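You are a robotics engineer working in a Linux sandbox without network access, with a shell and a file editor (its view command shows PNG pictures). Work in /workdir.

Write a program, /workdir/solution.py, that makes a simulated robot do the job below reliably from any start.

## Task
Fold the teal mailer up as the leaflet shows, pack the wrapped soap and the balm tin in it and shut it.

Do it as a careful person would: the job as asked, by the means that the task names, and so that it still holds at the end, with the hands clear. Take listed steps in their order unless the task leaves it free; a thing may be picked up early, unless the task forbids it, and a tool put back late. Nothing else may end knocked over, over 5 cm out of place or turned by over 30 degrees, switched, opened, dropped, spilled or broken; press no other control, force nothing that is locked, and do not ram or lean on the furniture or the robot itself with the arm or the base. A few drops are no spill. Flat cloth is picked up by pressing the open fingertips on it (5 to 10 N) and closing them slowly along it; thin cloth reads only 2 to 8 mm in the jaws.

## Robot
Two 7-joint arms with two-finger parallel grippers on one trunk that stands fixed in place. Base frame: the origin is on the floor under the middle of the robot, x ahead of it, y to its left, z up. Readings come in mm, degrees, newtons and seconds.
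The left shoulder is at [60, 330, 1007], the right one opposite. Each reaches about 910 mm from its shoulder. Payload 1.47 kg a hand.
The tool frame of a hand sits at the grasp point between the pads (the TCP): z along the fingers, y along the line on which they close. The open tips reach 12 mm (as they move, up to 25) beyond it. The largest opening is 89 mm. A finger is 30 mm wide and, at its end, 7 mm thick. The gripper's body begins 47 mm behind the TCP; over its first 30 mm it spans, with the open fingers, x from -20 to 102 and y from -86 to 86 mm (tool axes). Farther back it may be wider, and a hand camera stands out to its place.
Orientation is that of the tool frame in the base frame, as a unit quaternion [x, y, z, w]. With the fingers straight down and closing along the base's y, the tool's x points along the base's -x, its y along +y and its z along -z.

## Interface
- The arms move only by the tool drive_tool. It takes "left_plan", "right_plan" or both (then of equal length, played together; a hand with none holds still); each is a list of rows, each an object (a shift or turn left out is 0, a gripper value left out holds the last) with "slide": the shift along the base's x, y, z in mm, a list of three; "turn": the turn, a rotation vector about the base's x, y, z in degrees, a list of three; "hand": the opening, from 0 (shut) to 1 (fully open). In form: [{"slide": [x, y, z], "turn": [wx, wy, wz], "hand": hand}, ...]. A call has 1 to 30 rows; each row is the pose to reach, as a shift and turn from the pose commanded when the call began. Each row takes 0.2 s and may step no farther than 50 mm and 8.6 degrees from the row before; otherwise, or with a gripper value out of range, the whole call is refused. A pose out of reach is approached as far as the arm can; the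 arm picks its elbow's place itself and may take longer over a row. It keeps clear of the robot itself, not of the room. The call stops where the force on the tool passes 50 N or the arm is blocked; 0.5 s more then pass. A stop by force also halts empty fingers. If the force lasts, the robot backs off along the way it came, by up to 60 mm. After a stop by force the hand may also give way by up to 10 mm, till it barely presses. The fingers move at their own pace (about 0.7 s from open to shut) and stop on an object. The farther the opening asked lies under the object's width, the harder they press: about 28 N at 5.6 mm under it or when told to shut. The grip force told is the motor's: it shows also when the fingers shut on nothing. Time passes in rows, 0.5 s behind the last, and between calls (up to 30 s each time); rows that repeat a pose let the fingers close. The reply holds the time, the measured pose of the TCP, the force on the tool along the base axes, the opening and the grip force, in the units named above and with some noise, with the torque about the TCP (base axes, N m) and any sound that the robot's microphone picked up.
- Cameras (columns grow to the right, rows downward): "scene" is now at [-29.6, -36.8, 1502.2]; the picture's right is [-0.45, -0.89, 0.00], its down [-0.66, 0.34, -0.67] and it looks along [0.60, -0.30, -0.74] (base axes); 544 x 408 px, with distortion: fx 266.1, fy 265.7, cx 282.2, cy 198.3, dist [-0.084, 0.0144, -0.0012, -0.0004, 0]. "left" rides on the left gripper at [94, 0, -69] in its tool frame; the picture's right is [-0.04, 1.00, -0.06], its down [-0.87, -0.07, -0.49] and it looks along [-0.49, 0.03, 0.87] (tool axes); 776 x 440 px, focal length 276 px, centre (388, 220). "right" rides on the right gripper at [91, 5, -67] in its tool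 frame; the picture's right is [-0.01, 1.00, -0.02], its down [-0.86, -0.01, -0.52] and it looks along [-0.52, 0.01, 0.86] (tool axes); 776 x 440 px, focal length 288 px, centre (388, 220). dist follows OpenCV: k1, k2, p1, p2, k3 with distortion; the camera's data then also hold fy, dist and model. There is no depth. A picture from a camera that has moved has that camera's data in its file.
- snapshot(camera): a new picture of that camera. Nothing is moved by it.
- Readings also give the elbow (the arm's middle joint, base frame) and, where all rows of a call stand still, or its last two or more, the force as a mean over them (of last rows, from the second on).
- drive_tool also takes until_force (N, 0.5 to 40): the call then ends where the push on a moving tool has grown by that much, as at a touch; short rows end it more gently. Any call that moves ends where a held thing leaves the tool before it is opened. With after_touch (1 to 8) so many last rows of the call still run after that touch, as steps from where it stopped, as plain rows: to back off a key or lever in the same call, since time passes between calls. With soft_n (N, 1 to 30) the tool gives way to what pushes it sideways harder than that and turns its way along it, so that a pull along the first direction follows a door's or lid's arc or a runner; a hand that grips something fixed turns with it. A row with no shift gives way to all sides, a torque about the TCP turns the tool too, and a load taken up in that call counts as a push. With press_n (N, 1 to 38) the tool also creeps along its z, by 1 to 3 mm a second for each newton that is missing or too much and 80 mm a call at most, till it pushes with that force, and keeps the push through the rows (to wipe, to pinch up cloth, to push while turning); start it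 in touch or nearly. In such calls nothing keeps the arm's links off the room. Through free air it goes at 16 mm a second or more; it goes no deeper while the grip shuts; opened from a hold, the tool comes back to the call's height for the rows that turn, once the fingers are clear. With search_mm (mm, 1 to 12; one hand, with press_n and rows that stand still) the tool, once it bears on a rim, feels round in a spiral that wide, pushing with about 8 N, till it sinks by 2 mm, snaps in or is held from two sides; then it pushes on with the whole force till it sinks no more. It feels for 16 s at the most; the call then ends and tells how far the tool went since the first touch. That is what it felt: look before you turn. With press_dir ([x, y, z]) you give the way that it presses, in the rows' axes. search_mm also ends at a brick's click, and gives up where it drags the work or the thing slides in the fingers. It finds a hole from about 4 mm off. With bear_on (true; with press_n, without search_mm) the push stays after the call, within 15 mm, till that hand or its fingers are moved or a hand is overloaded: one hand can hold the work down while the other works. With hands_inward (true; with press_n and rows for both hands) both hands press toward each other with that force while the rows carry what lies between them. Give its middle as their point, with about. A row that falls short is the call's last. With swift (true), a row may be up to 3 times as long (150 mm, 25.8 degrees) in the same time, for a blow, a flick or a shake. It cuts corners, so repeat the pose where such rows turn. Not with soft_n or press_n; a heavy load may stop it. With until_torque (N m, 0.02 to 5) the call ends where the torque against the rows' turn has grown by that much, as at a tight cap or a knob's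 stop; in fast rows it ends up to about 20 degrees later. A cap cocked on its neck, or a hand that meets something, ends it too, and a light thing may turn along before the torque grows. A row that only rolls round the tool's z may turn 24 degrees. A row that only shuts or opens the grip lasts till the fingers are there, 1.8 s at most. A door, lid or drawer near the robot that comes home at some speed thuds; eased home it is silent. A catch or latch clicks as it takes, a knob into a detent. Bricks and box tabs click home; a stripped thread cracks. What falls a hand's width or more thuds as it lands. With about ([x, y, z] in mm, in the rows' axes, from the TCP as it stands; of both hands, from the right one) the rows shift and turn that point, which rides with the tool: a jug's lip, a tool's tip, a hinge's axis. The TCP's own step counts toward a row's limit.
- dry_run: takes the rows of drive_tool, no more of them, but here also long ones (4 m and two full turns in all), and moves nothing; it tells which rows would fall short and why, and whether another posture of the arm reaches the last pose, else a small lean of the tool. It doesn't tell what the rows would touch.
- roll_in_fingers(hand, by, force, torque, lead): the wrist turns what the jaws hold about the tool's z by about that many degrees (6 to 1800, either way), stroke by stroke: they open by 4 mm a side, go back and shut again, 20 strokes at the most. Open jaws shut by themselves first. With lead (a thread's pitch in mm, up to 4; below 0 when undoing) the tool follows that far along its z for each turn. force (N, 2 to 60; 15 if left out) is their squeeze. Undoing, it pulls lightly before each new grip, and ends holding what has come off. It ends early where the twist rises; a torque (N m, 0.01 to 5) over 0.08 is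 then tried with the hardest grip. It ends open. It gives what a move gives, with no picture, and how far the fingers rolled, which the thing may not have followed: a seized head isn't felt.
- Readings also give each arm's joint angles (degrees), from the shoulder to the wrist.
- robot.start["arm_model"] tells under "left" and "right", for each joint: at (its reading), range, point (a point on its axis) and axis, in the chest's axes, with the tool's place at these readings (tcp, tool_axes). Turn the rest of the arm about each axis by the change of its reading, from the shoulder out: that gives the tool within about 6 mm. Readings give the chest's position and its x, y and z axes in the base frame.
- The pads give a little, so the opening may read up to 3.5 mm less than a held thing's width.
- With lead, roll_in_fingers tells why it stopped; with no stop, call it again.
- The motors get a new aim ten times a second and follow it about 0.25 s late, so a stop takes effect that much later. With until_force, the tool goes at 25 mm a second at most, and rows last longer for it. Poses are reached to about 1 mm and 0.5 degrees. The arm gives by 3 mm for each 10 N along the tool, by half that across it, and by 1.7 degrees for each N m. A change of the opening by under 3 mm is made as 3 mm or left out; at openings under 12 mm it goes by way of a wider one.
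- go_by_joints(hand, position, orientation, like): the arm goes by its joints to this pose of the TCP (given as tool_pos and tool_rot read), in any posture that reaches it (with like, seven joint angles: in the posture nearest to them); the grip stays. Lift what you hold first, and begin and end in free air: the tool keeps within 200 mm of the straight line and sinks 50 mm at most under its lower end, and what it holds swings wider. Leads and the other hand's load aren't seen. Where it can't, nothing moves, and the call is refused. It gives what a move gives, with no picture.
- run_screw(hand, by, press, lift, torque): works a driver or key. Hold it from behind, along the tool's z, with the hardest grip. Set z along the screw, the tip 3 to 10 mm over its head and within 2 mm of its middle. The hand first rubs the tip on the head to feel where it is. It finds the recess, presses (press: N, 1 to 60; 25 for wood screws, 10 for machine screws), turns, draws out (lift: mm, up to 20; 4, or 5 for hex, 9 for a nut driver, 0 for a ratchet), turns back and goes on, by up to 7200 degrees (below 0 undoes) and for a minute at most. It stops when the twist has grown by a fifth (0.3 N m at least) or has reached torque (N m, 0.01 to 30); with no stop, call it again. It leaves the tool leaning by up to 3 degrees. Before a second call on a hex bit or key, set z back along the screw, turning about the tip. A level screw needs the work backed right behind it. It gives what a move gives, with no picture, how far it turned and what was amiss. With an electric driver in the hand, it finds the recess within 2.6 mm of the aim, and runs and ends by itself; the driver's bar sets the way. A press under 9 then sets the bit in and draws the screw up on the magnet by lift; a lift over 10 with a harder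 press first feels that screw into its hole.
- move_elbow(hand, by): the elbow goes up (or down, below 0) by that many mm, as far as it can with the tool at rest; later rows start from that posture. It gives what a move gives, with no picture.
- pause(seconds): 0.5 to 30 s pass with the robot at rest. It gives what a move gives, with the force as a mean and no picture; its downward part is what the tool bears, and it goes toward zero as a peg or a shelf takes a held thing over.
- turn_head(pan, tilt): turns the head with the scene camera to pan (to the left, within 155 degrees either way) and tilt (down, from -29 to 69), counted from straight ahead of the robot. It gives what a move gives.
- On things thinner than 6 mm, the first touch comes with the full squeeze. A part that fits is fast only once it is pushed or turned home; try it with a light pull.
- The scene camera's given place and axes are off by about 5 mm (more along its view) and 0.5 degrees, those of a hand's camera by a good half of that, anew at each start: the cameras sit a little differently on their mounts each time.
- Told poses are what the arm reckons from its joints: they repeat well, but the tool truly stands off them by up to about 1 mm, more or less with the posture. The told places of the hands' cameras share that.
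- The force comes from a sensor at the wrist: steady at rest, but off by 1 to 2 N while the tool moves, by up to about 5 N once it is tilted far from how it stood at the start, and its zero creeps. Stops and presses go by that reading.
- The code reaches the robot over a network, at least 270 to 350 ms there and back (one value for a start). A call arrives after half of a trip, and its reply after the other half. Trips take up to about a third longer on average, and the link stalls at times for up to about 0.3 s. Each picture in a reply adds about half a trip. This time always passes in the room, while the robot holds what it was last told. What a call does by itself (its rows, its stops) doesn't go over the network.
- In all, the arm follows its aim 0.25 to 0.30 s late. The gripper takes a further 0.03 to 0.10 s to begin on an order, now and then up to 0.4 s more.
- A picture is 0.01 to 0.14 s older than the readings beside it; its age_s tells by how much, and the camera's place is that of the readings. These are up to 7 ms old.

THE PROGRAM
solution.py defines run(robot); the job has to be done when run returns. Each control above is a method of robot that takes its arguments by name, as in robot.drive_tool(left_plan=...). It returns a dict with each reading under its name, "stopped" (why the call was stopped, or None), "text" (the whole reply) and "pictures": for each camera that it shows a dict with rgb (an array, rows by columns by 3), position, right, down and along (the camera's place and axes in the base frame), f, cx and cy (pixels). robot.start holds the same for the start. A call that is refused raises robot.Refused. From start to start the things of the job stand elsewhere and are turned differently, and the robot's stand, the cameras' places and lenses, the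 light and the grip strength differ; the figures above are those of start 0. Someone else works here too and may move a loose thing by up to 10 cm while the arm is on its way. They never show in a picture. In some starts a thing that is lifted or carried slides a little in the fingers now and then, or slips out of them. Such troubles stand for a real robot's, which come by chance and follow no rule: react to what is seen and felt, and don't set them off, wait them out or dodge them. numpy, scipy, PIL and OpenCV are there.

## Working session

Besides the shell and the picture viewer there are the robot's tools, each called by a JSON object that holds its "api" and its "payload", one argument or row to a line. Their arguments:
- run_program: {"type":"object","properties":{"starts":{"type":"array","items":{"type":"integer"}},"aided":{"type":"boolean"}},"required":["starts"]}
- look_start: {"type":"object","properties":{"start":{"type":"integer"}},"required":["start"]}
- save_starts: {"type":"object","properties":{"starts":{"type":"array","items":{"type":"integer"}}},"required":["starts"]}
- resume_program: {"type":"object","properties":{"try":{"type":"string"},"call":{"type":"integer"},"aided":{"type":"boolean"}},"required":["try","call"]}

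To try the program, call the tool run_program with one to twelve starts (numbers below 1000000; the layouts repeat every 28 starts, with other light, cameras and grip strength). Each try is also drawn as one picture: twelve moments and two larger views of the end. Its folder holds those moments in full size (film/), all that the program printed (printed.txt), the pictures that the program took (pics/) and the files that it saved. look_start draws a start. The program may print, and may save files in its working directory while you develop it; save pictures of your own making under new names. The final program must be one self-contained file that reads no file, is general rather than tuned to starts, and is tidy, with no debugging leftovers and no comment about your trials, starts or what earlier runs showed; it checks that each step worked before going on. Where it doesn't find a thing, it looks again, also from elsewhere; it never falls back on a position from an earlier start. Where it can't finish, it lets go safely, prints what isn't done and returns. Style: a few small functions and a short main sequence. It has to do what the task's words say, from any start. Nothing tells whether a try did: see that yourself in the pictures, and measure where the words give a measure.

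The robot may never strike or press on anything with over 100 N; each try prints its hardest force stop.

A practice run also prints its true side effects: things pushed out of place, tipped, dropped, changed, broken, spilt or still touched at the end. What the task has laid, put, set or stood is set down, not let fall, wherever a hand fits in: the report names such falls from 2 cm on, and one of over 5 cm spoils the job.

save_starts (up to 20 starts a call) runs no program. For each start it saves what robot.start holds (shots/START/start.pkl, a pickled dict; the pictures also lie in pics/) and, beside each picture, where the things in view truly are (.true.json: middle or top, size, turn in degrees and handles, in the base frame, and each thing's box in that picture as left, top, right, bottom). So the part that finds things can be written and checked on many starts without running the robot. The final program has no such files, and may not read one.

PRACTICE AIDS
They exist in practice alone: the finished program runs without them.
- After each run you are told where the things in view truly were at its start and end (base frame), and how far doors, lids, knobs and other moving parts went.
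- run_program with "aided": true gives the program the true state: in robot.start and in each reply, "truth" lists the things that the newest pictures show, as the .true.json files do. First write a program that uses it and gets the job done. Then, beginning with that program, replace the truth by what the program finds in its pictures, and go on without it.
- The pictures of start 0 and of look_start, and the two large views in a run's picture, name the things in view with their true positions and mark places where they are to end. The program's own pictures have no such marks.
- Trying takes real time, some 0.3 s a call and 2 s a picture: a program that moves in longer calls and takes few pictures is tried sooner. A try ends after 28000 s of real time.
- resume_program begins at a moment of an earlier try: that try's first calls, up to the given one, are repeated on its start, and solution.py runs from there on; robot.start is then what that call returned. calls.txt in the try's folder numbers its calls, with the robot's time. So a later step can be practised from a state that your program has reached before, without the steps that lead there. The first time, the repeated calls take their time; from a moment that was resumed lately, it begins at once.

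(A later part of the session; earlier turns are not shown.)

```bash
cd /workdir && ls && wc -l dev/f*.py && cat dev/f3_table.py
```

```text
dev
lg.sh
ln.sh
mk.py
mk.sh
mont.py
pics
pp.sh
runs
shots
solution.py
start0
sub.py
  148 dev/f1_card.py
  212 dev/f2_sight.py
  179 dev/f3_table.py
  268 dev/f4_arms.py
  424 dev/f5_fold.py
  299 dev/f6_pack.py
   58 dev/f7_run.py
   89 dev/f9_debug.py
 1677 total


# ---------------------------------------------------------------- the table and the goods

SOAP, TIN = 'wrapped soap', 'balm tin'
GOODS_HEIGHT = 19
TRAY_HEIGHT = 27  # a tray's brown side passes for wood, so it is mapped by its top
Item = namedtuple('Item', 'centre heading width length')


def label_outlines(view, mailer, name, spots):
    """The soap is known by its purple band, the tin by its teal lid, which is greener than the card."""
    green, blue = cv2.split(view.at(view.hue, mailer.state, spots))
    lit = view.at(view.rgb, mailer.state, spots)[..., 1] > 30
    teal = lit & (green > 0.2)
    masks = [(blue - 2 * green > 0.42) & (blue - green > 0.1)] if name == SOAP else [teal, lit & (green > 0.08)]
    if name == TIN and teal.any():
        masks += [teal & (green - blue > np.median((green - blue)[teal]) + more) for more in np.arange(-0.02, 0.09, 0.02)]
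    for mask in masks:
        mask = cv2.morphologyEx(np.uint8(mask), cv2.MORPH_CLOSE, np.ones((3, 3)))
        for outline in cv2.findContours(mask, cv2.RETR_LIST, cv2.CHAIN_APPROX_NONE)[0]:
            if 30 < len(outline) < 300 and cv2.contourArea(outline, True) < 0:
                yield np.float32(spots[outline[:, 0, 1], outline[:, 0, 0], :2])


def find_labels(view, mailer, name):
    """The blobs in one view that have the colour, size and shape of an item's label."""
    height = mailer['z'] + GOODS_HEIGHT
    for outline in label_outlines(view, mailer, name, grid(np.arange(150, 1000, 2), np.arange(-800, 600, 2), height)):
        centre, sides, angle = cv2.minAreaRect(outline)
        short, long = min(sides) + 2, max(sides) + 2
        middle, radius = cv2.minEnclosingCircle(outline)
        if name == SOAP and 62 < long < 92 and 10 < short < 28:
            yield Item(np.r_[centre, height], angle + 90 * (sides[1] > sides[0]), 0.65 * long, long)
        elif name == TIN and 19 < radius < 30 and cv2.contourArea(outline) > 0.84 * np.pi * radius ** 2:
            yield Item(np.r_[middle, height], None, 2 * radius + 7, 2 * radius + 7)


class Table:
    """A map of the table top: where it is bare, where its edges run, and where the goods lie."""

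    CELL = 4

    def __init__(self):
        self.spots = grid(np.arange(0, 1100, self.CELL), np.arange(-850, 750, self.CELL), 0)
        self.wood, self.trays, self.bare = np.zeros((3, *self.spots.shape[:2]), bool)
        self.goods = {}

    def survey(self, views, mailer):
        """Adds the wood that these views of the flat card show, and finds the front and right edge."""
        spots = self.spots + (0, 0, mailer['z'])
        card = panel_at(mailer.local(spots)) < len(PANELS)
        apart = ndimage.distance_transform_edt(~card) * self.CELL
        for view in views:
            hue = cv2.GaussianBlur(view.at(view.hue, mailer.state, spots), (0, 0), 1)
            red = view.at(view.rgb, mailer.state, spots)[..., 0]
            around = (view.at(view.layers, mailer.state, spots)[..., 1] > 0.5) & (apart > 12) & (apart < 45)
            if around.sum() > 300:
                wood = np.median(hue[around], 0)
                alike = np.linalg.norm(hue - wood, axis=-1) < np.linalg.norm(wood) / 3
                self.wood |= ndimage.binary_opening(alike & (red > 0.55 * np.median(red[around])), iterations=2)
            known = view.at(view.layers, mailer.state, spots + (0, 0, TRAY_HEIGHT))[..., :2].sum(-1) > 0.5
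            self.trays |= ndimage.binary_opening(ndimage.binary_fill_holes(known) & ~known, iterations=3)
        self.bare = self.wood & ~self.trays | (apart < 10)
        patches = ndimage.label(self.bare)[0]
        top = self.spots[self.wood & (patches == np.median(patches[card]))][::3]
        lean = min(np.arange(-44, 45, 0.5), key=lambda a: -((top - top.mean(0)) @ turn(0, 0, a)).min(0).sum())
        self.axes = turn(0, 0, lean)
        self.corner = (top @ self.axes).min(0)
        covered = ~self.bare & (self.inside(self.spots).min(0) > 20)
        self.big = cKDTree(self.spots[ndimage.binary_opening(covered, np.ones((27, 27)))][:, :2])

    def inside(self, points):
        """How far points lie behind the front edge, and how far from the wall along the right edge."""
        return np.moveaxis(points @ self.axes - self.corner, -1, 0)[:2]

    def room(self, points):
        """How far points lie from the wall and from the big things that stand on the table."""
        return np.minimum(self.inside(points)[1], self.big.query(points[:, :2])[0])

    def near_goods(self, margin):
        near = np.zeros_like(self.bare)
        for item in self.goods.values():
            along, across, _ = np.abs((self.spots - item.centre) @ turn(0, 0, item.heading or 0)).transpose(2, 0, 1)
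            if item.heading is None:
                along = across = np.hypot(along, across)
            near |= (along < item.length / 2 + margin) & (across < item.width / 2 + margin)
        return near

    def spot_goods(self, views, mailer):
        """Notes the goods that lie on the table in these views, and returns their names."""
        seen = {}
        for view, name in itertools.product(views, (SOAP, TIN)):
            for item in find_labels(view, mailer, name):
                apart = np.linalg.norm((self.spots - item.centre)[..., :2], axis=-1)
                distance = np.linalg.norm(item.centre - view.picture['position'])
                around = self.bare[(apart > 50) & (apart < 80) & (self.inside(self.spots).min(0) > 10)]
                on_table = self.inside(item.centre).min() > 0 and around.mean() > 0.6
                if on_table and distance < seen.get(name, np.inf):
                    self.goods[name], seen[name] = item, distance
                    break
        self.bare |= self.near_goods(32)
        return set(seen)


PIVOT = np.array([0, 48, 0])


def facing_yaw(points, shoulders):
    """The yaw at which a mailer at these points has its front midway between the two arms."""
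    return (heading(points - shoulders[RIGHT]) + heading(points - shoulders[LEFT])) / 2 - 90


def station_near(point, shoulders):
    """An x, y and yaw for the box near this point, neither too close to one arm nor too far from the other."""
    y = np.clip(point[1], -160, 160)
    near, far = sorted(abs(y - shoulder[1]) for shoulder in shoulders.values())
    x = np.clip(point[0], *shoulders[RIGHT][0] + np.sqrt([510 ** 2 - near ** 2, 695 ** 2 - far ** 2]))
    return x, y, facing_yaw(np.array([x, y, 0]), shoulders)


def slide_costs(table, shoulders, yaw):
    """For each place of the flat card's pivot: the cost of passing through it, and of folding there."""
    spots = table.spots[::2, ::2]
    behind_edge, from_wall = table.inside(spots)
    goods = table.near_goods(8)[::2, ::2]
    fixed = ndimage.binary_opening(~table.bare, iterations=2)[::2, ::2]
    fixed = ndimage.binary_dilation(fixed & (behind_edge > 25) | (from_wall < 0))
    edge = behind_edge < 10
    line = np.arange(-44, 45) * 2 * table.CELL
    around = grid(line, line, 0) @ turn(0, 0, yaw) + PIVOT

    def under(cost, zone):
        return cv2.filter2D(np.float32(cost), -1, np.float32(zone), borderType=cv2.BORDER_REPLICATE).clip(0)

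    def zone(side, x0, x1, y0, y1):
        return (side * around[..., 0] > x0) & (side * around[..., 0] < x1) & (around[..., 1] > y0) & (around[..., 1] < y1)

    close = ndimage.binary_dilation(fixed | goods, iterations=2)
    passing = under(10 * fixed + 2 * goods + 0.5 * close + 0.01 * edge, panel_at(around) < len(PANELS))
    passing += under(edge, zone(RIGHT, -80, 80, -45, 110))
    centres = spots - turn(0, 0, yaw) @ PIVOT
    folding = 6 * passing + 0.5 * (yaw - facing_yaw(centres, shoulders)) ** 2
    for side, shoulder in shoulders.items():
        reach = np.linalg.norm((centres - shoulder)[..., :2], axis=-1)
        far_reach = np.linalg.norm((centres + turn(0, 0, yaw) @ (side * 104, 232, 0) - shoulder)[..., :2], axis=-1)
        fingers = zone(side, 80, 128, 210, 255) | zone(-side, 0, 45, -140, -115)
        beside = zone(side, 100, 325, -120, 110) | zone(-side, 140, 180, -105, 105)
        leading = 20 * under(fixed | goods | edge, fingers) + 5 * under(fixed, beside)
        folding += 0.1 * ((460 - reach).clip(0) ** 2 + (reach - 690).clip(0) ** 2)
        folding += (leading_side(centres) == side) * (leading + 0.2 * (far_reach - 670).clip(0) ** 2)
    return passing + 1, folding


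def leading_side(centres):
    """The hand that does the work at the far end of the card."""
    return np.where(centres[..., 1] < 0, RIGHT, LEFT)


def plan_slide(table, mailer, shoulders):
    """The cheapest way for the flat card to a good place to fold it, as rows of x, y and yaw."""
    aim = facing_yaw(mailer.origin, shoulders) - mailer['yaw']
    turns = np.arange(min(aim, 0) // 4 - 4, max(aim, 0) // 4 + 6)
    yaws = mailer['yaw'] + 4 * turns
    window = np.s_[30:100, 45:150]
    passing, folding = np.stack([[cost[window] for cost in slide_costs(table, shoulders, yaw)] for yaw in yaws], 1)
    spots = table.spots[::2, ::2][window]
    nodes = np.arange(passing.size).reshape(passing.shape)
    links = np.hstack([[np.delete(nodes, end, axis).ravel() for end in (0, -1)] for axis in range(3)])
    graph = sparse.coo_matrix((passing.ravel()[links].mean(0), links), shape=(nodes.size, nodes.size))
    pivot = mailer.origin + turn(0, 0, mailer['yaw']) @ PIVOT
    first = nodes[turns == 0].ravel()[np.linalg.norm(spots - pivot, axis=-1).argmin()]
    costs, before = dijkstra(graph, directed=False, indices=first, return_predecessors=True)
    way = [np.argmin(costs + folding.ravel())]
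    while way[0] != first:
        way.insert(0, before[way[0]])
    layers, rows, columns = np.unravel_index(way, nodes.shape)
    pivots = spots[rows, columns] + pivot - spots[rows[0], columns[0]]
    return np.array([(*(spot - turn(0, 0, yaw) @ PIVOT)[:2], yaw) for spot, yaw in zip(pivots, yaws[layers])])
```

```bash
cd /workdir && cat dev/f6_pack.py dev/f7_run.py
```

```text
# ---------------------------------------------------------------- packing

def hand_outline(pose):
    """Points on the outside of a hand, slab by slab from the fingertips to the wrist."""
    jaw = pose[6] / 2
    slabs = [(-15, 15, jaw + 7, 0), (-15, 15, jaw + 13, 12), (-20, 20, jaw + 34, 55), (78, 105, 25, 78),
             (30, 105, 25, 112), (-37, 37, 50, 105), (-60, 0, 12, 145), (-40, 40, 40, 200), (-45, 45, 45, 300)]
    points = [grid(np.linspace(x0, x1, 5), np.linspace(-y, y, 7), -behind) for x0, x1, y, behind in slabs]
    return pose[:3] + np.reshape(points, (-1, 3)) @ tool_pose(pose)[1].T


def clearance(cell, pose, name):
    """How far a hand that takes this item keeps from tall things, from the box and from the other item."""
    def from_block(places, half_size):
        return np.linalg.norm((np.abs(places) - half_size).clip(0), axis=1).min()

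    points = hand_outline(pose)
    local = cell.mailer.local(points)
    return min(cell.table.room(points).min(), from_block(local, (95, 58, 62)), from_block(local - (0, 55, 0), (132, 5, 222)),
               *[2 * from_block((points - item.centre) @ turn(0, 0, item.heading or 0), (item.length / 2, item.width / 2, 2))
                 for other, item in cell.table.goods.items() if other != name])


def best_pose(hand, name, poses, room=14, pull=0):
    """Of these poses at an item, the reachable one that leaves most room for least lean, or None."""
    gaps = np.array([clearance(hand.cell, pose, name) for pose in poses])
    costs = [0.4 * np.hypot(*pose[4:6]) + 0.02 * abs(pose[3] - hand.bearing(pose[:3]) - 90) for pose in poses]
    for index in np.argsort(costs - gaps.clip(0, 30)):
        pose = poses[index]
        ends = [pose + np.r_[by * unit(pose[4:6]), up, 0, 0, 0, 0] for by in {0, pull} for up in (0, 160)]
        if gaps[index] > room and all(map(hand.chain.at_ease, ends)):
            return pose
    return None


def grasps(hand, item):
    """The ways to grip an item across its width, leaning towards the camera."""
    headings = np.arange(0, 360, 20) if item.heading is None else item.heading + np.array([0, 180])
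    return np.array([(*item.centre[:2], hand.cell.mailer['z'] + 2 + 15 * sin(lean), camera,
                      lean * cos(camera), lean * sin(camera), item.width + 16)
                     for camera in wrapped(headings, hand.bearing(item.centre)) for lean in (9, 20)])


def best_grasp(hand, name):
    return best_pose(hand, name, grasps(hand, hand.cell.table.goods[name]))


def in_box(cell, name):
    return (np.abs(cell.mailer.local(cell.table.goods[name].centre)[:2]) < (70, 40)).all()


def follow_item(hand, name):
    """Notes where the hand's camera sees an item. Glare may hide its label, but bare wood means that it is gone."""
    cell, view = hand.cell, hand.cell.view(hand.name)
    patch = cell.table.goods[name].centre + grid((-5, 0, 5), (-5, 0, 5), 0)
    gone = view.at(view.layers, cell.mailer.state, patch)[..., 1].mean() > 0.5
    return name in cell.table.spot_goods([view], cell.mailer) or not gone


def seen_in_box(hand, name):
    cell = hand.cell
    for x in (0, 45, -45):
        hand.travel(hand.at(x, -5, 135, FORWARD, opening=WIDEST), 135)
        if name in cell.table.spot_goods([cell.view(hand.name)], cell.mailer):
            return in_box(cell, name)
    return False


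def search_item(hand, name):
    """Looks for an item from beside the box, turning the hand's camera round till it is seen."""
    cell = hand.cell
    for camera in (None, 90, 30, 150, 210, FORWARD):
        hand.park(camera)
        if name in cell.table.spot_goods(cell.look(), cell.mailer):
            return
    raise Failed(f'the {name} is not to be seen')


def come_down(hand, name, pose, heights):
    """Goes to just above a pose at an item in stages, looking at each whether it still lies there."""
    if pose is None:
        raise Failed(f'no room for the hand at the {name}')
    goods = hand.cell.table.goods
    hand.park(pose[3] - hand.bearing(pose[:3]) + hand.bearing(hand.pose[:3]) - hand.cell.mailer['yaw'])
    hand.travel(raised(pose, 160), 160)
    for height in heights:
        before = goods[name]
        seen = follow_item(hand, name)
        shift = goods[name].centre - before.centre
        turned = 0 if before.heading is None else wrapped(goods[name].heading - before.heading, period=180)
        if not seen or np.linalg.norm(shift) > 15 or abs(turned) > 15:
            raise Failed(f'the {name} is not where it was')
        pose = pose + np.r_[shift, turned, 0, 0, 0]
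        hand.go(raised(pose, height), raised(pose, height))
    return pose


def draw_out(hand, name):
    """Drags an item that can't be gripped where it lies to where it can, with the fingertips on its top."""
    table = hand.cell.table
    item = table.goods[name]

    def helps(shift):
        moved = item._replace(centre=item.centre + shift)
        return table.inside(moved.centre).min() > 45 and best_pose(hand, name, grasps(hand, moved), room=24) is not None

    for distance in (50, 90, 130):
        ways = [way for way in range(0, 360, 20) if helps(turn(0, 0, way) @ (distance, 0, 0))]
        pose = best_pose(hand, name, [
            np.r_[item.centre, wrapped(way + across, hand.bearing(item.centre)), lean * cos(way), lean * sin(way), 0]
            for way, across, lean in itertools.product(ways, (90, -90), (10, 20, 30, 40))], pull=distance + 15)
        if pose is not None:
            break
    pose = come_down(hand, name, pose, (70, 22))
    if hand.touch(30, force=2):
        pull = np.r_[(distance + 15) * unit(pose[4:6]), np.zeros(5)]
        hand.go(*[hand.pose] * 4, hand.pose + pull, step=6, press_n=5, press_dir=DOWN)
    hand.rise(160)


def make_room(cell):
    """Slides the box away from goods that lie close beside it."""
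    hand = cell.hands[LEFT]
    cell.hands[RIGHT].park(FORWARD)
    hold_wall(hand, -33, 42)
    shift_box(cell, *hand.at(55, 20, 0, FORWARD)[:2], cell.mailer['yaw'])
    let_go(hand)
    hand.travel(hand.at(230, -20, 200, FORWARD), 165)
    cell.look()


def pick_up(hand, name):
    goods = hand.cell.table.goods
    pose = come_down(hand, name, best_grasp(hand, name), (70, 24, 22))
    if hand.go(pose, step=3, until_force=6) and hand.pose[2] > pose[2] + 4:
        raise Failed(f'a finger landed on the {name}')
    hand.holding = name
    if abs(hand.grip(goods[name].width - 14) - goods[name].width) > 9:
        raise Failed(f'the {name} is not between the fingers')


def set_down(hand, end):
    """Lays what the hand holds into one end of the box, clear of where the wing and the tuck flap go."""
    width, lean, nod = hand.read('opening'), 11 + 4 * end, min(np.hypot(*hand.pose[4:6]), 13)
    x, z = 64 + 3.5 * end - width / 2, hand.tips()[2] + THICK + width / 2 * sin(lean)

    def at(inward, y, height):
        return hand.at(end * (x - inward), y, height, FORWARD, (-end * lean, -nod), hand.pose[6])

    hand.rise(160)
    hand.park(FORWARD)
    hand.go(at(14, -10, 100), at(12, 0, 75), step=20)
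    hand.sync()
    if not hand.go(at(0, 4, z + 9), step=4, until_force=8):
        hand.touch(14)
    if hand.tips()[2] > z + 12:
        hand.rise(100)
        hand.go(hand.at(180, -20, 100, FORWARD, (0, -nod), hand.pose[6]))
        raise Failed(f'the {hand.holding} does not reach the floor of the box')
    hand.holding = None
    hand.grip(width + 7)
    hand.go(at(14, 0, 80), at(14, -10, 100), step=15)


def pack(cell, name, end):
    hand, other = cell.hands[RIGHT], cell.hands[LEFT]
    clear_hands(cell)
    other.park(FORWARD)
    other.travel(other.at(250, -20, 200, FORWARD), 165)
    search_item(hand, name)
    if not in_box(cell, name):
        if best_grasp(hand, name) is None and np.linalg.norm(cell.mailer.local(cell.table.goods[name].centre)) < 220:
            make_room(cell)
        if best_grasp(hand, name) is None:
            draw_out(hand, name)
            search_item(hand, name)
        pick_up(hand, name)
        set_down(hand, end)
    return seen_in_box(hand, name)


# ---------------------------------------------------------------- shutting the lid

def on_lid(lid, tuck, along):
    """The Y and z of a point that lies so far along the tuck flap, for these angles of the two creases."""
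    return np.array([HALF_WIDTH - LID * sin(lid) - along * sin(lid + tuck),
                     WALL + THICK / 2 + LID * cos(lid) + along * cos(lid + tuck)])


def fold_wing(cell, side):
    """Pushes a wing of the upright lid well past square, so that it stays turned in."""
    holder, worker = cell.hands[-side], cell.hands[side]

    def at(x, y, z=103):
        return worker.at(x, y, z, 250, (15, -8))

    clear_hands(cell)
    worker.park(250)
    cell.look()
    hold_wall(holder, -33, 42)
    cell.look()
    worker.go(at(170, 0, 120), at(170, 95), at(120, 92))
    worker.sync()
    way = [at(124, 38), at(110, 15), at(90, 0), at(75, 1), at(65, 5), at(59, 9)]
    if worker.go(at(124, 60), *way, step=5, until_force=10):  # the lid has come along: let it spring back
        cell.wait(3)
        worker.go(at(110, -5), at(145, 10), at(135, 38), step=15)
        worker.sync()
        worker.go(*way, step=5, until_force=12)
    cell.wait(6)
    worker.go(at(75, 0), at(110, -15), at(130, -15, 130), step=15)
    worker.park()
    cell.look((('wing', side), (78, 45, 5)))
    return cell.mailer['wing', side] > 60


def fold_tuck(cell, side):
    """Presses on the tuck flap's edge: the lid leans on its wings, and the flap folds under."""
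    hand = cell.hands[side]

    def at(lid, tuck, along, ahead=0):
        return hand.at(15, *on_lid(lid, tuck, along) - (ahead, 0), FORWARD)

    clear_hands(cell)
    hand.park(FORWARD)
    cell.look()
    start = cell.mailer['lid']
    hand.travel(at(start, 0, TUCK + 10), 232)
    free = hand.force()[2]
    hand.touch(17)
    hand.go(*[at(lid, 0, 51) for lid in np.linspace(start, 26, 12)], *[at(26, tuck, 51) for tuck in range(5, 61, 5)])
    hand.go(*[at(lid, tuck, 36, 15) for lid, tuck in ((24, 80), (22, 95), (20, 110), (18, 120), (16, 130))], step=3)
    cell.wait(5)
    resisted = 1.5 < hand.force()[2] - free < 8
    hand.go(*[at(18, tuck, 38, 15) for tuck in range(120, 59, -15)], *[hand.at(x, -50, 190, FORWARD) for x in (15, 150)])
    for each in cell.hands.values():
        each.park(OUTWARD)
    cell.look(('lid', (12,)), ('tuck', (72, 40, 5)))
    if resisted:
        cell.mailer.expect('tuck', 73, 3)
    return cell.mailer['tuck'] > 55


def lower_lid(cell):
    """Squeezes both wings in, near their roots, and draws the lid down by them till they are inside."""
    hands = cell.hands.values()

    def at(hand, lid, x):
        return hand.at(x + 15, HALF_WIDTH - 6 - 85 * sin(lid), 59 + 85 * cos(lid), -8, (4, 0))

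    for hand in hands:
        hand.park(OUTWARD)
    cell.look()
    start = cell.mailer['lid']
    cell.drive({hand: [at(hand, start, 125), at(hand, start, 95)] for hand in hands})
    cell.drive({hand: [at(hand, start, 82.5)] for hand in hands}, step=2)
    angles = [start] * 4 + list(np.linspace(start, 85, 22))
    cell.drive({hand: [at(hand, lid, 82.5) for lid in angles] for hand in hands}, press_n=10, hands_inward=True,
               about=((cell.hands[LEFT].pose - cell.hands[RIGHT].pose)[:3] / 2).tolist())
    cell.wait(6)
    cell.drive({hand: [hand.pose + at(hand, 0, 28) - at(hand, 0, 0)] for hand in hands}, step=3)
    for hand in hands:
        hand.sync()
        hand.park()
    cell.look(('lid', (45, 28, 12)))
    return cell.mailer['lid'] > 37


def tuck_in(cell, side):
    """One fingertip pushes the lid down while the other steers the tuck flap in behind the front wall."""
    hand = cell.hands[side]

    def at(rear, front, z):
        opening = (rear - front) / cos(10)
        return hand.at(0, (rear + front) / 2, z - opening / 2 * sin(10), OUTWARD, (0, -10), opening)

    hand.travel(at(11, -76, 178), 175)
    hand.go(at(11, -76, 125))
    hand.go(at(11, -76, 95), at(13, -58, 92), at(15, -41, 88), at(15, -41, 82), at(15, -44, 73), step=2)
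    hand.go(*[at(15, -64, 78)] * 2, at(11, -72, 178))
    hand.park()
    cell.look(('lid', (73, 45, 25)), ('tuck', (102, 75)))
    return cell.mailer['lid'] > 58


def press_shut(cell, side):
    hand = cell.hands[side]
    way = [hand.at(0, *on_lid(lid, 0, -12) + (7, 2), OUTWARD) for lid in (56, 65, 75, 82, 92)]
    hand.travel(way[0], 130)
    hand.go(*way, step=3, until_force=10)
    hand.stay(15, press_n=12, press_dir=DOWN, bear_on=True)
    home = hand.tips()[2] < 63
    cell.wait(8)
    hand.park()
    cell.wait(3)
    cell.look(('lid', (90, 75, 50)), ('tuck', (90, 60)))
    return home and cell.mailer['lid'] > 84


# ---------------------------------------------------------------- the job

def clear_hands(cell):
    """Takes the working hand out of the way first, then the holding one."""
    for hand in sorted(cell.hands.values(), key=lambda hand: hand.holding is not None):
        try:
            let_go(hand)
        except Failed as trouble:
            print(trouble)
            let_go(hand)


def attempt(cell, step, *arguments):
    """Runs a step until its own check passes, five times at the most."""
    for _ in range(5):
        try:
            if step(cell, *arguments):
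                return True
        except (Failed, cell.robot.Refused) as trouble:
            print(f'{step.__name__}: {trouble}')
        with suppress(Failed):
            clear_hands(cell)
    return False


def steps(cell):
    yield 'find the mailer', find_card
    yield 'measure the table', calibrate
    yield 'lay the card ready', lay_ready
    lead = cell.lead
    yield 'fold the front wall', fold_front, lead
    yield 'raise the back wall', raise_back, lead
    yield 'fold the back wall', fold_back, lead
    for side in (LEFT, RIGHT):
        yield f'turn in the {HAND[side]} ears', fold_ears, side, side == RIGHT
    for side in (RIGHT, LEFT):
        yield f'raise the {HAND[side]} outer wall', raise_side, side
    for side in (lead, -lead):
        yield f'lock the {HAND[side]} inner wall', lock_side, side, side != lead
    for name, end in ((SOAP, LEFT), (TIN, RIGHT)):
        yield f'pack the {name}', pack, name, end
    for side in HAND:
        yield f'fold the {HAND[side]} wing', fold_wing, side
    yield 'fold the tuck flap', fold_tuck, lead
    yield 'lower the lid', lower_lid
    yield 'tuck the flap in', tuck_in, lead
    yield 'press the lid shut', press_shut, lead


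def run(robot):
    cell = Cell(robot)
    for what, step, *arguments in steps(cell):
        if not attempt(cell, step, *arguments):
            print(f'Not done: could not {what}, so the mailer is not packed and shut.')
            return
    print('The mailer is folded, packed and shut.')
```

```bash
cd /workdir && cat dev/f1_card.py dev/f2_sight.py
```

```text
"""Folds the teal mailer, packs the soap and the balm tin in it and shuts it.

Lengths are in mm, angles in degrees. The mailer's own frame has its origin on the table under the
middle of the floor panel, X along the long side, Y towards the lid and z up. A side, or the hand
that works on it, is RIGHT (+1) or LEFT (-1); moves are written for the right one and mirrored.
"""
import itertools
import re
from collections import namedtuple
from contextlib import suppress
from functools import partial

import cv2
import numpy as np
from scipy import ndimage, sparse
from scipy.sparse.csgraph import dijkstra
from scipy.spatial import cKDTree
from scipy.spatial.transform import Rotation

RIGHT, LEFT = 1, -1
HAND = {RIGHT: 'right', LEFT: 'left'}


class Failed(Exception):
    """A step could not be done."""


def cos(angle):
    return np.cos(np.radians(angle))


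def sin(angle):
    return np.sin(np.radians(angle))


def heading(vectors):
    return np.degrees(np.arctan2(vectors[..., 1], vectors[..., 0]))


def wrapped(angle, near=0, period=360):
    return near + (angle - near + period / 2) % period - period / 2


def turn(x, y, z):
    """The matrix of a rotation vector."""
    return cv2.Rodrigues(np.radians([x, y, z]))[0]


def unit(vectors):
    return vectors / (np.linalg.norm(vectors, axis=-1, keepdims=True) + 1e-9)


def grid(xs, ys, z):
    """A table of points at one height: x runs down its rows, y along them."""
    return np.stack(np.meshgrid(xs, ys, [z], indexing='ij'), -1)[:, :, 0].astype(float)


# ---------------------------------------------------------------- the card

THICK = 3.0
HALF_LENGTH, HALF_WIDTH, WALL, LID, TUCK = 93.0, 56.5, 58.8, 108.7, 53.0


def mirrored(half):
    return half + [(-x, y) for x, y in half[::-1]]


def die_cut():
    """For each panel: its parent, the way out from its crease, the crease's place and its outline."""
    panels = {
        'floor': (None, (0, 1), 0, mirrored([(93, -56.5), (93, 56.5)])),
        'front': ('floor', (0, -1), 56.5, mirrored([(4, -104.5), (9, -108.5), (11, -114.7), (90, -114.7), (90, -56.5)])),
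        'back': ('floor', (0, 1), 56.5, mirrored([(90, 56.5), (90, 115.3)])),
        'lid': ('back', (0, 1), 115.3, mirrored([(82, 115.3), (82, 224)])),
        'tuck': ('lid', (0, 1), 224, mirrored([(77, 224), (77, 257), (74.3, 267), (67, 274.3), (57, 277)])),
    }
    for side in HAND:
        for name, parent, crease, outline in [
            ('front ear', 'front', 90, [(90, -60), (141.5, -60), (141.5, -97), (116, -111.5), (90, -112)]),
            ('back ear', 'back', 90, [(90, 60), (141.5, 60), (141.5, 97), (116, 111.5), (90, 112)]),
            ('outer', 'floor', 93, [(93, -57.5), (151.5, -57.5), (151.5, 57.5), (93, 57.5)]),
            ('top', ('outer', side), 151.5, [(151.5, -55), (158.5, -55), (158.5, 55), (151.5, 55)]),
            ('inner', ('top', side), 158.5, [(158.5, -53), (215, -50), (215, 50), (158.5, 53)]),
            ('wing', 'lid', 82, [(82, 118), (89, 118.7), (99, 123), (111, 133), (121, 146), (132, 164), (132, 200), (82, 216)]),
        ]:
            panels[name, side] = (parent, (side, 0), crease, [(side * x, y) for x, y in outline])
    return panels


PANELS = die_cut()


def panel_chart():
    """A picture of the flat card, two cells to the mm, that holds the number of each panel."""
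    chart = np.full((1200, 1200), 255, np.uint8)
    for number, (*_, outline) in enumerate(PANELS.values()):
        cv2.fillPoly(chart, [np.round((np.array(outline) + 300) * 2).astype(np.int32)], number)
    return chart


CHART = panel_chart()


def panel_at(points):
    cells = np.clip((points[..., :2] + 300) * 2 + 0.5, 0, 1199).astype(int)
    return CHART[cells[..., 1], cells[..., 0]]


def rim_samples(spacing=4):
    """Points along the outlines of the panels: the panel, the place, and the way out of the panel."""
    numbers, points, outward = [], [], []
    for number, (*_, outline) in enumerate(PANELS.values()):
        corners = np.c_[outline, np.zeros(len(outline))]
        for a, b in zip(corners, np.roll(corners, -1, 0)):
            out = unit(np.cross(b - a, (0, 0, 1)))
            out *= -1 if panel_at((a + b) / 2 + 1.5 * out) == number else 1
            count = max(1, round(np.linalg.norm(b - a) / spacing))
            numbers += [number] * count
            points += [a + (b - a) * (i + 0.5) / count for i in range(count)]
            outward += [out] * count
    return np.array(numbers), np.array(points), np.array(outward)


def face_samples(spacing=16):
    """Points spread over the faces of the panels: the panel and the place."""
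    line = np.arange(-280, 281, spacing)
    points = grid(line, line, THICK / 2).reshape(-1, 3)
    points = points[panel_at(points) < len(PANELS)]
    return panel_at(points), points


RIM, FACE = rim_samples(), face_samples()


def panel_frames(state):
    """The turns and shifts that take each panel from the flat card to its place in the room."""
    frames = {None: (turn(0, 0, state['yaw']), np.array([state['x'], state['y'], state['z']]))}
    for name, (parent, (out_x, out_y), crease, _) in PANELS.items():
        angle = state.get(name, 0)
        fold = turn(angle * out_y, -angle * out_x, 0)
        hinge = np.array([out_x * crease, out_y * crease, THICK / 2])
        rotation, shift = frames[parent]
        frames[name] = rotation @ fold, shift + rotation @ (hinge - fold @ hinge)
    return [np.array([frames[name][part] for name in PANELS]) for part in (0, 1)]


def placed(frames, numbers, points):
    return np.einsum('nij,nj->ni', frames[0][numbers], points) + frames[1][numbers]


# ---------------------------------------------------------------- seeing the mailer

class View:
    """One picture, sorted into teal card and table top, with the data of its camera."""

    def __init__(self, camera, picture):
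        self.camera, self.picture = camera, picture
        self.rgb = cv2.GaussianBlur(picture['rgb'].astype(np.float32), (0, 0), 0.8) + 4
        red, green, blue = cv2.split(self.rgb)
        self.hue = np.log(np.dstack([green / red, blue / red]))
        teal = (self.hue[..., 0] > 0.3) & (green > 22)
        wood = (self.hue[..., 0] < 0.05) & (self.hue[..., 1] < -0.22) & (red > 35)
        self.wood_hue = np.median(self.hue[wood], 0) if wood.any() else np.zeros(2, np.float32)
        tealness = green - red * np.exp(self.wood_hue[0])
        self.layers = np.dstack([teal, wood, tealness]).astype(np.float32)

    def frame(self, state):
        """The turn and shift from the room to the camera, corrected for how it sits on its mount."""
        error = [state[self.camera, i] for i in range(6)]
        rotation = turn(*error[3:]) @ np.array([self.picture[axis] for axis in ('right', 'down', 'along')])
        return rotation, error[:3] - rotation @ self.picture['position']

    def panels(self, state):
        """The frames of the panels as the camera has them."""
        rotation, shift = self.frame(state)
        turns, shifts = panel_frames(state)
        return rotation @ turns, shifts @ rotation.T + shift

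    def sample(self, image, points):
        """What an image of this view holds at a table of points given in the camera's frame."""
        depth = np.maximum(points[..., 2], 1e-3)
        x, y = np.clip(points[..., 0] / depth, -3, 3), np.clip(points[..., 1] / depth, -3, 3)
        k1, k2, p1, p2, k3 = self.picture.get('dist', [0] * 5)
        r2 = np.minimum(x * x + y * y, 2.5)
        gain = 1 + r2 * (k1 + r2 * (k2 + r2 * k3))
        column = (x * gain + 2 * p1 * x * y + p2 * (r2 + 2 * x * x)) * self.picture['f']
        row = (y * gain + 2 * p2 * x * y + p1 * (r2 + 2 * y * y)) * self.picture.get('fy', self.picture['f'])
        return cv2.remap(image, np.float32(column + self.picture['cx'] - 0.5),
                         np.float32(row + self.picture['cy'] - 0.5), cv2.INTER_LINEAR)

    def at(self, image, state, points):
        """The same for points given in the room's frame."""
        rotation, shift = self.frame(state)
        return self.sample(image, points @ rotation.T + shift)

    def votes(self):
        """A fan of rays over the picture, with +1 for each that shows card and -1 for table."""
        rays = grid(np.arange(-1.4, 1.4, 0.012), np.arange(-0.8, 0.8, 0.012), 1)
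        teal, wood, _ = cv2.split(self.sample(self.layers, rays))
        return rays[teal + wood > 0.5], (teal - wood)[teal + wood > 0.5]


def near_faces(frames):
    """The camera's place in each panel's frame, and the height of the face that it sees."""
    eyes = -np.einsum('nji,nj->ni', *frames)
    return eyes, THICK * (eyes[:, 2] > THICK / 2)


def hits_card(frames, rays):
    """Which of these rays from the camera meet the card."""
    hit = np.zeros(len(rays), bool)
    for number, (rotation, eye, face) in enumerate(zip(frames[0], *near_faces(frames))):
        ways = rays @ rotation
        reach = (face - eye[2]) / (ways[:, 2] + 1e-9)
        hit |= (reach > 0) & (panel_at(eye + reach[:, None] * ways) == number)
    return hit


def silhouette(view, frames):
    """The rim points that the camera sees against the table, with a step of one pixel outwards."""
    numbers, flat, outward = RIM
    flat = flat + np.outer(near_faces(frames)[1][numbers], (0, 0, 1))
    points = placed(frames, numbers, flat)
    out = placed(frames, numbers, flat + outward) - points
    across = unit(np.cross(points, np.cross(out, frames[0][numbers][:, :, 2])))
    steps = across * (np.sign((across * out).sum(1)) * points[:, 2] / view.picture['f'])[:, None]
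    keep = points[:, 2] > 25
    for beyond in (1, 4):
        keep &= ~hits_card(frames, points + beyond * unit(steps))
    return numbers[keep], flat[keep], points[keep], steps[keep]


def match_rim(view, state, reach):
    """Pairs points of the expected silhouette with the teal-to-wood edge found within reach (mm)."""
    numbers, flat, points, steps = silhouette(view, view.panels(state))
    if not len(points):
        return numbers, flat, points, steps
    strides = steps * np.maximum(1, reach / 10 / np.linalg.norm(steps, axis=1))[:, None]
    offsets = np.arange(-13, 14)
    teal, wood, tealness = cv2.split(view.sample(view.layers, points[:, None] + offsets[:, None] * strides[:, None]))
    fall = tealness[:, :-2] - tealness[:, 2:]
    distance = np.abs(offsets[3:-3]) * np.linalg.norm(strides, axis=1)[:, None]
    near = (distance <= reach) | (np.abs(offsets[3:-3]) <= 2)
    score = fall[:, 2:-2] * (teal[:, :-6] > 0.5) * (wood[:, 6:] > 0.5) * near / (1 + distance / reach)
    rows, best = np.arange(len(points)), score.argmax(1)
    weights = np.maximum(np.stack([fall[rows, best + i] for i in range(5)], 1), 1e-6) ** 2
    edges = points + (offsets[best + 3] + weights @ np.arange(-2, 3) / weights.sum(1))[:, None] * strides
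    found = score[rows, best] > 0
    return numbers[found], flat[found], edges[found], steps[found]


class Mailer:
    """What is known of the mailer's place and folds and of the cameras' errors, as a Kalman filter."""

    def __init__(self):
        doubts = {'x': 100, 'y': 100, 'z': 15, 'yaw': 30, **{name: 0.01 for name in PANELS if name != 'floor'}}
        for camera, size in (('scene', 1), ('left', 0.6), ('right', 0.6)):
            doubts.update({(camera, i): size * (5 if i < 3 else 0.5) for i in range(6)})
        self.names = list(doubts)
        self.state = dict.fromkeys(self.names, 0.0)
        self.state['z'] = 740.0
        self.spread = np.diag(np.square(list(doubts.values())))

    def __getitem__(self, name):
        return self.state[name]

    @property
    def origin(self):
        return np.array([self['x'], self['y'], self['z']])

    def local(self, points):
        """Points of the room in the mailer's frame."""
        return (points - self.origin) @ turn(0, 0, self['yaw'])

    def doubt(self, name):
        index = self.names.index(name)
        return np.sqrt(self.spread[index, index])

    def expect(self, name, value, doubt):
        """Replaces what is known of one quantity."""
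        index = self.names.index(name)
        self.state[name] = value
        self.spread[index, :] = self.spread[:, index] = 0
        self.spread[index, index] = doubt ** 2

    def measure(self, name, value, doubt):
        """Takes in a direct measurement of one quantity."""
        index = self.names.index(name)
        gain = self.spread[index] / (self.spread[index, index] + doubt ** 2)
        self.state = dict(zip(self.names, list(self.state.values()) + gain * (value - self[name])))
        self.spread = self.spread - np.outer(gain, self.spread[index])

    def misses(self, view, pairs, state):
        """How far the rim lies from the edges found for it, in units of their noise."""
        numbers, flat, edges, steps = pairs
        points = placed(view.panels(state), numbers, flat)
        across = unit(steps - unit(edges) * (steps * unit(edges)).sum(1)[:, None])
        return (points * across).sum(1) / np.hypot(0.5, 0.4 * np.linalg.norm(steps, axis=1))

    def fit(self, views, reaches=(24, 24, 12, 12, 6, 6, 3, 3, 3)):
        """Fits the model's silhouette to the views, and tells whether it matches them."""
        prior, information = np.array(list(self.state.values())), np.linalg.inv(self.spread)
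        free = [index for index, name in enumerate(self.names) if self.doubt(name) > 0.02]
        for reach in reaches:
            values = np.array(list(self.state.values()))
            normal, pull = information.copy(), information @ (prior - values)
            for view in views:
                pairs = match_rim(view, self.state, reach)
                misses = self.misses(view, pairs, self.state)
                slopes = np.zeros((len(misses), len(values)))
                for index in free:
                    nudged = {**self.state, self.names[index]: values[index] + 0.01}
                    slopes[:, index] = (self.misses(view, pairs, nudged) - misses) / 0.01
                weights = 0.15 / (1 + (misses / (0.6 * reach)) ** 2) ** 2
                normal += slopes.T @ (weights[:, None] * slopes)
                pull -= slopes.T @ (weights * misses)
            self.state = dict(zip(self.names, values + np.linalg.solve(normal, pull)))
        self.spread = np.linalg.inv(normal)
        return self.conflict(views) < 0.35

    def conflict(self, views):
        """The share of the silhouette that has table just inside it or card just outside it."""
        right = wrong = 0
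        for view in views:
            frames = view.panels(self.state)
            *_, points, steps = silhouette(view, frames)
            if len(points):
                steps = unit(steps) * np.maximum(4, 2 * np.linalg.norm(steps, axis=1))[:, None]
                inside, outside = view.sample(view.layers, np.stack([points - steps, points + steps])) > 0.5
                right += (inside[:, 0] & outside[:, 1]).sum()
                wrong += (inside[:, 1] & hits_card(frames, points - 2 * steps)
                          | outside[:, 0] & ~hits_card(frames, points + 2 * steps)).sum()
        return (wrong + 10) / (right + wrong + 10)

    def cover(self, views, yaw, shifts):
        """For each shift of the model, how much of its faces is seen as teal rather than as table."""
        points = placed(panel_frames({**self.state, 'yaw': yaw}), *FACE) + shifts[:, None]
        return sum(view.at(view.layers, self.state, points).mean(1) @ (1, -2, 0) for view in views)

    def search(self, views, yaws):
        """Tries the model all over the table and leaves it where it covers most teal."""
        spots = grid(np.arange(200, 900, 16), np.arange(-700, 500, 16), self['z'])
        seen = sum(view.at(view.layers, self.state, spots) for view in views)
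        shifts = spots[seen[..., 0] > seen[..., 1]] - self.origin
        if not len(shifts):
            return
        covers = np.array([self.cover(views, yaw, shifts) for yaw in yaws])
        yaw, spot = np.unravel_index(covers.argmax(), covers.shape)
        for name, value in zip(('x', 'y', 'yaw'), (*(self.origin + shifts[spot])[:2], yaws[yaw])):
            self.expect(name, value, 20)

    def gauge(self, views, name, angles):
        """Takes for one crease the angle that explains the views best; the first, if they don't tell."""
        scores = np.zeros(len(angles))
        for view in views:
            rays, votes = view.votes()
            for i, angle in enumerate(angles):
                scores[i] += votes[hits_card(view.panels({**self.state, name: angle}), rays)].sum()
        scores[0] += 8
        self.expect(name, angles[scores.argmax()], 8)
```

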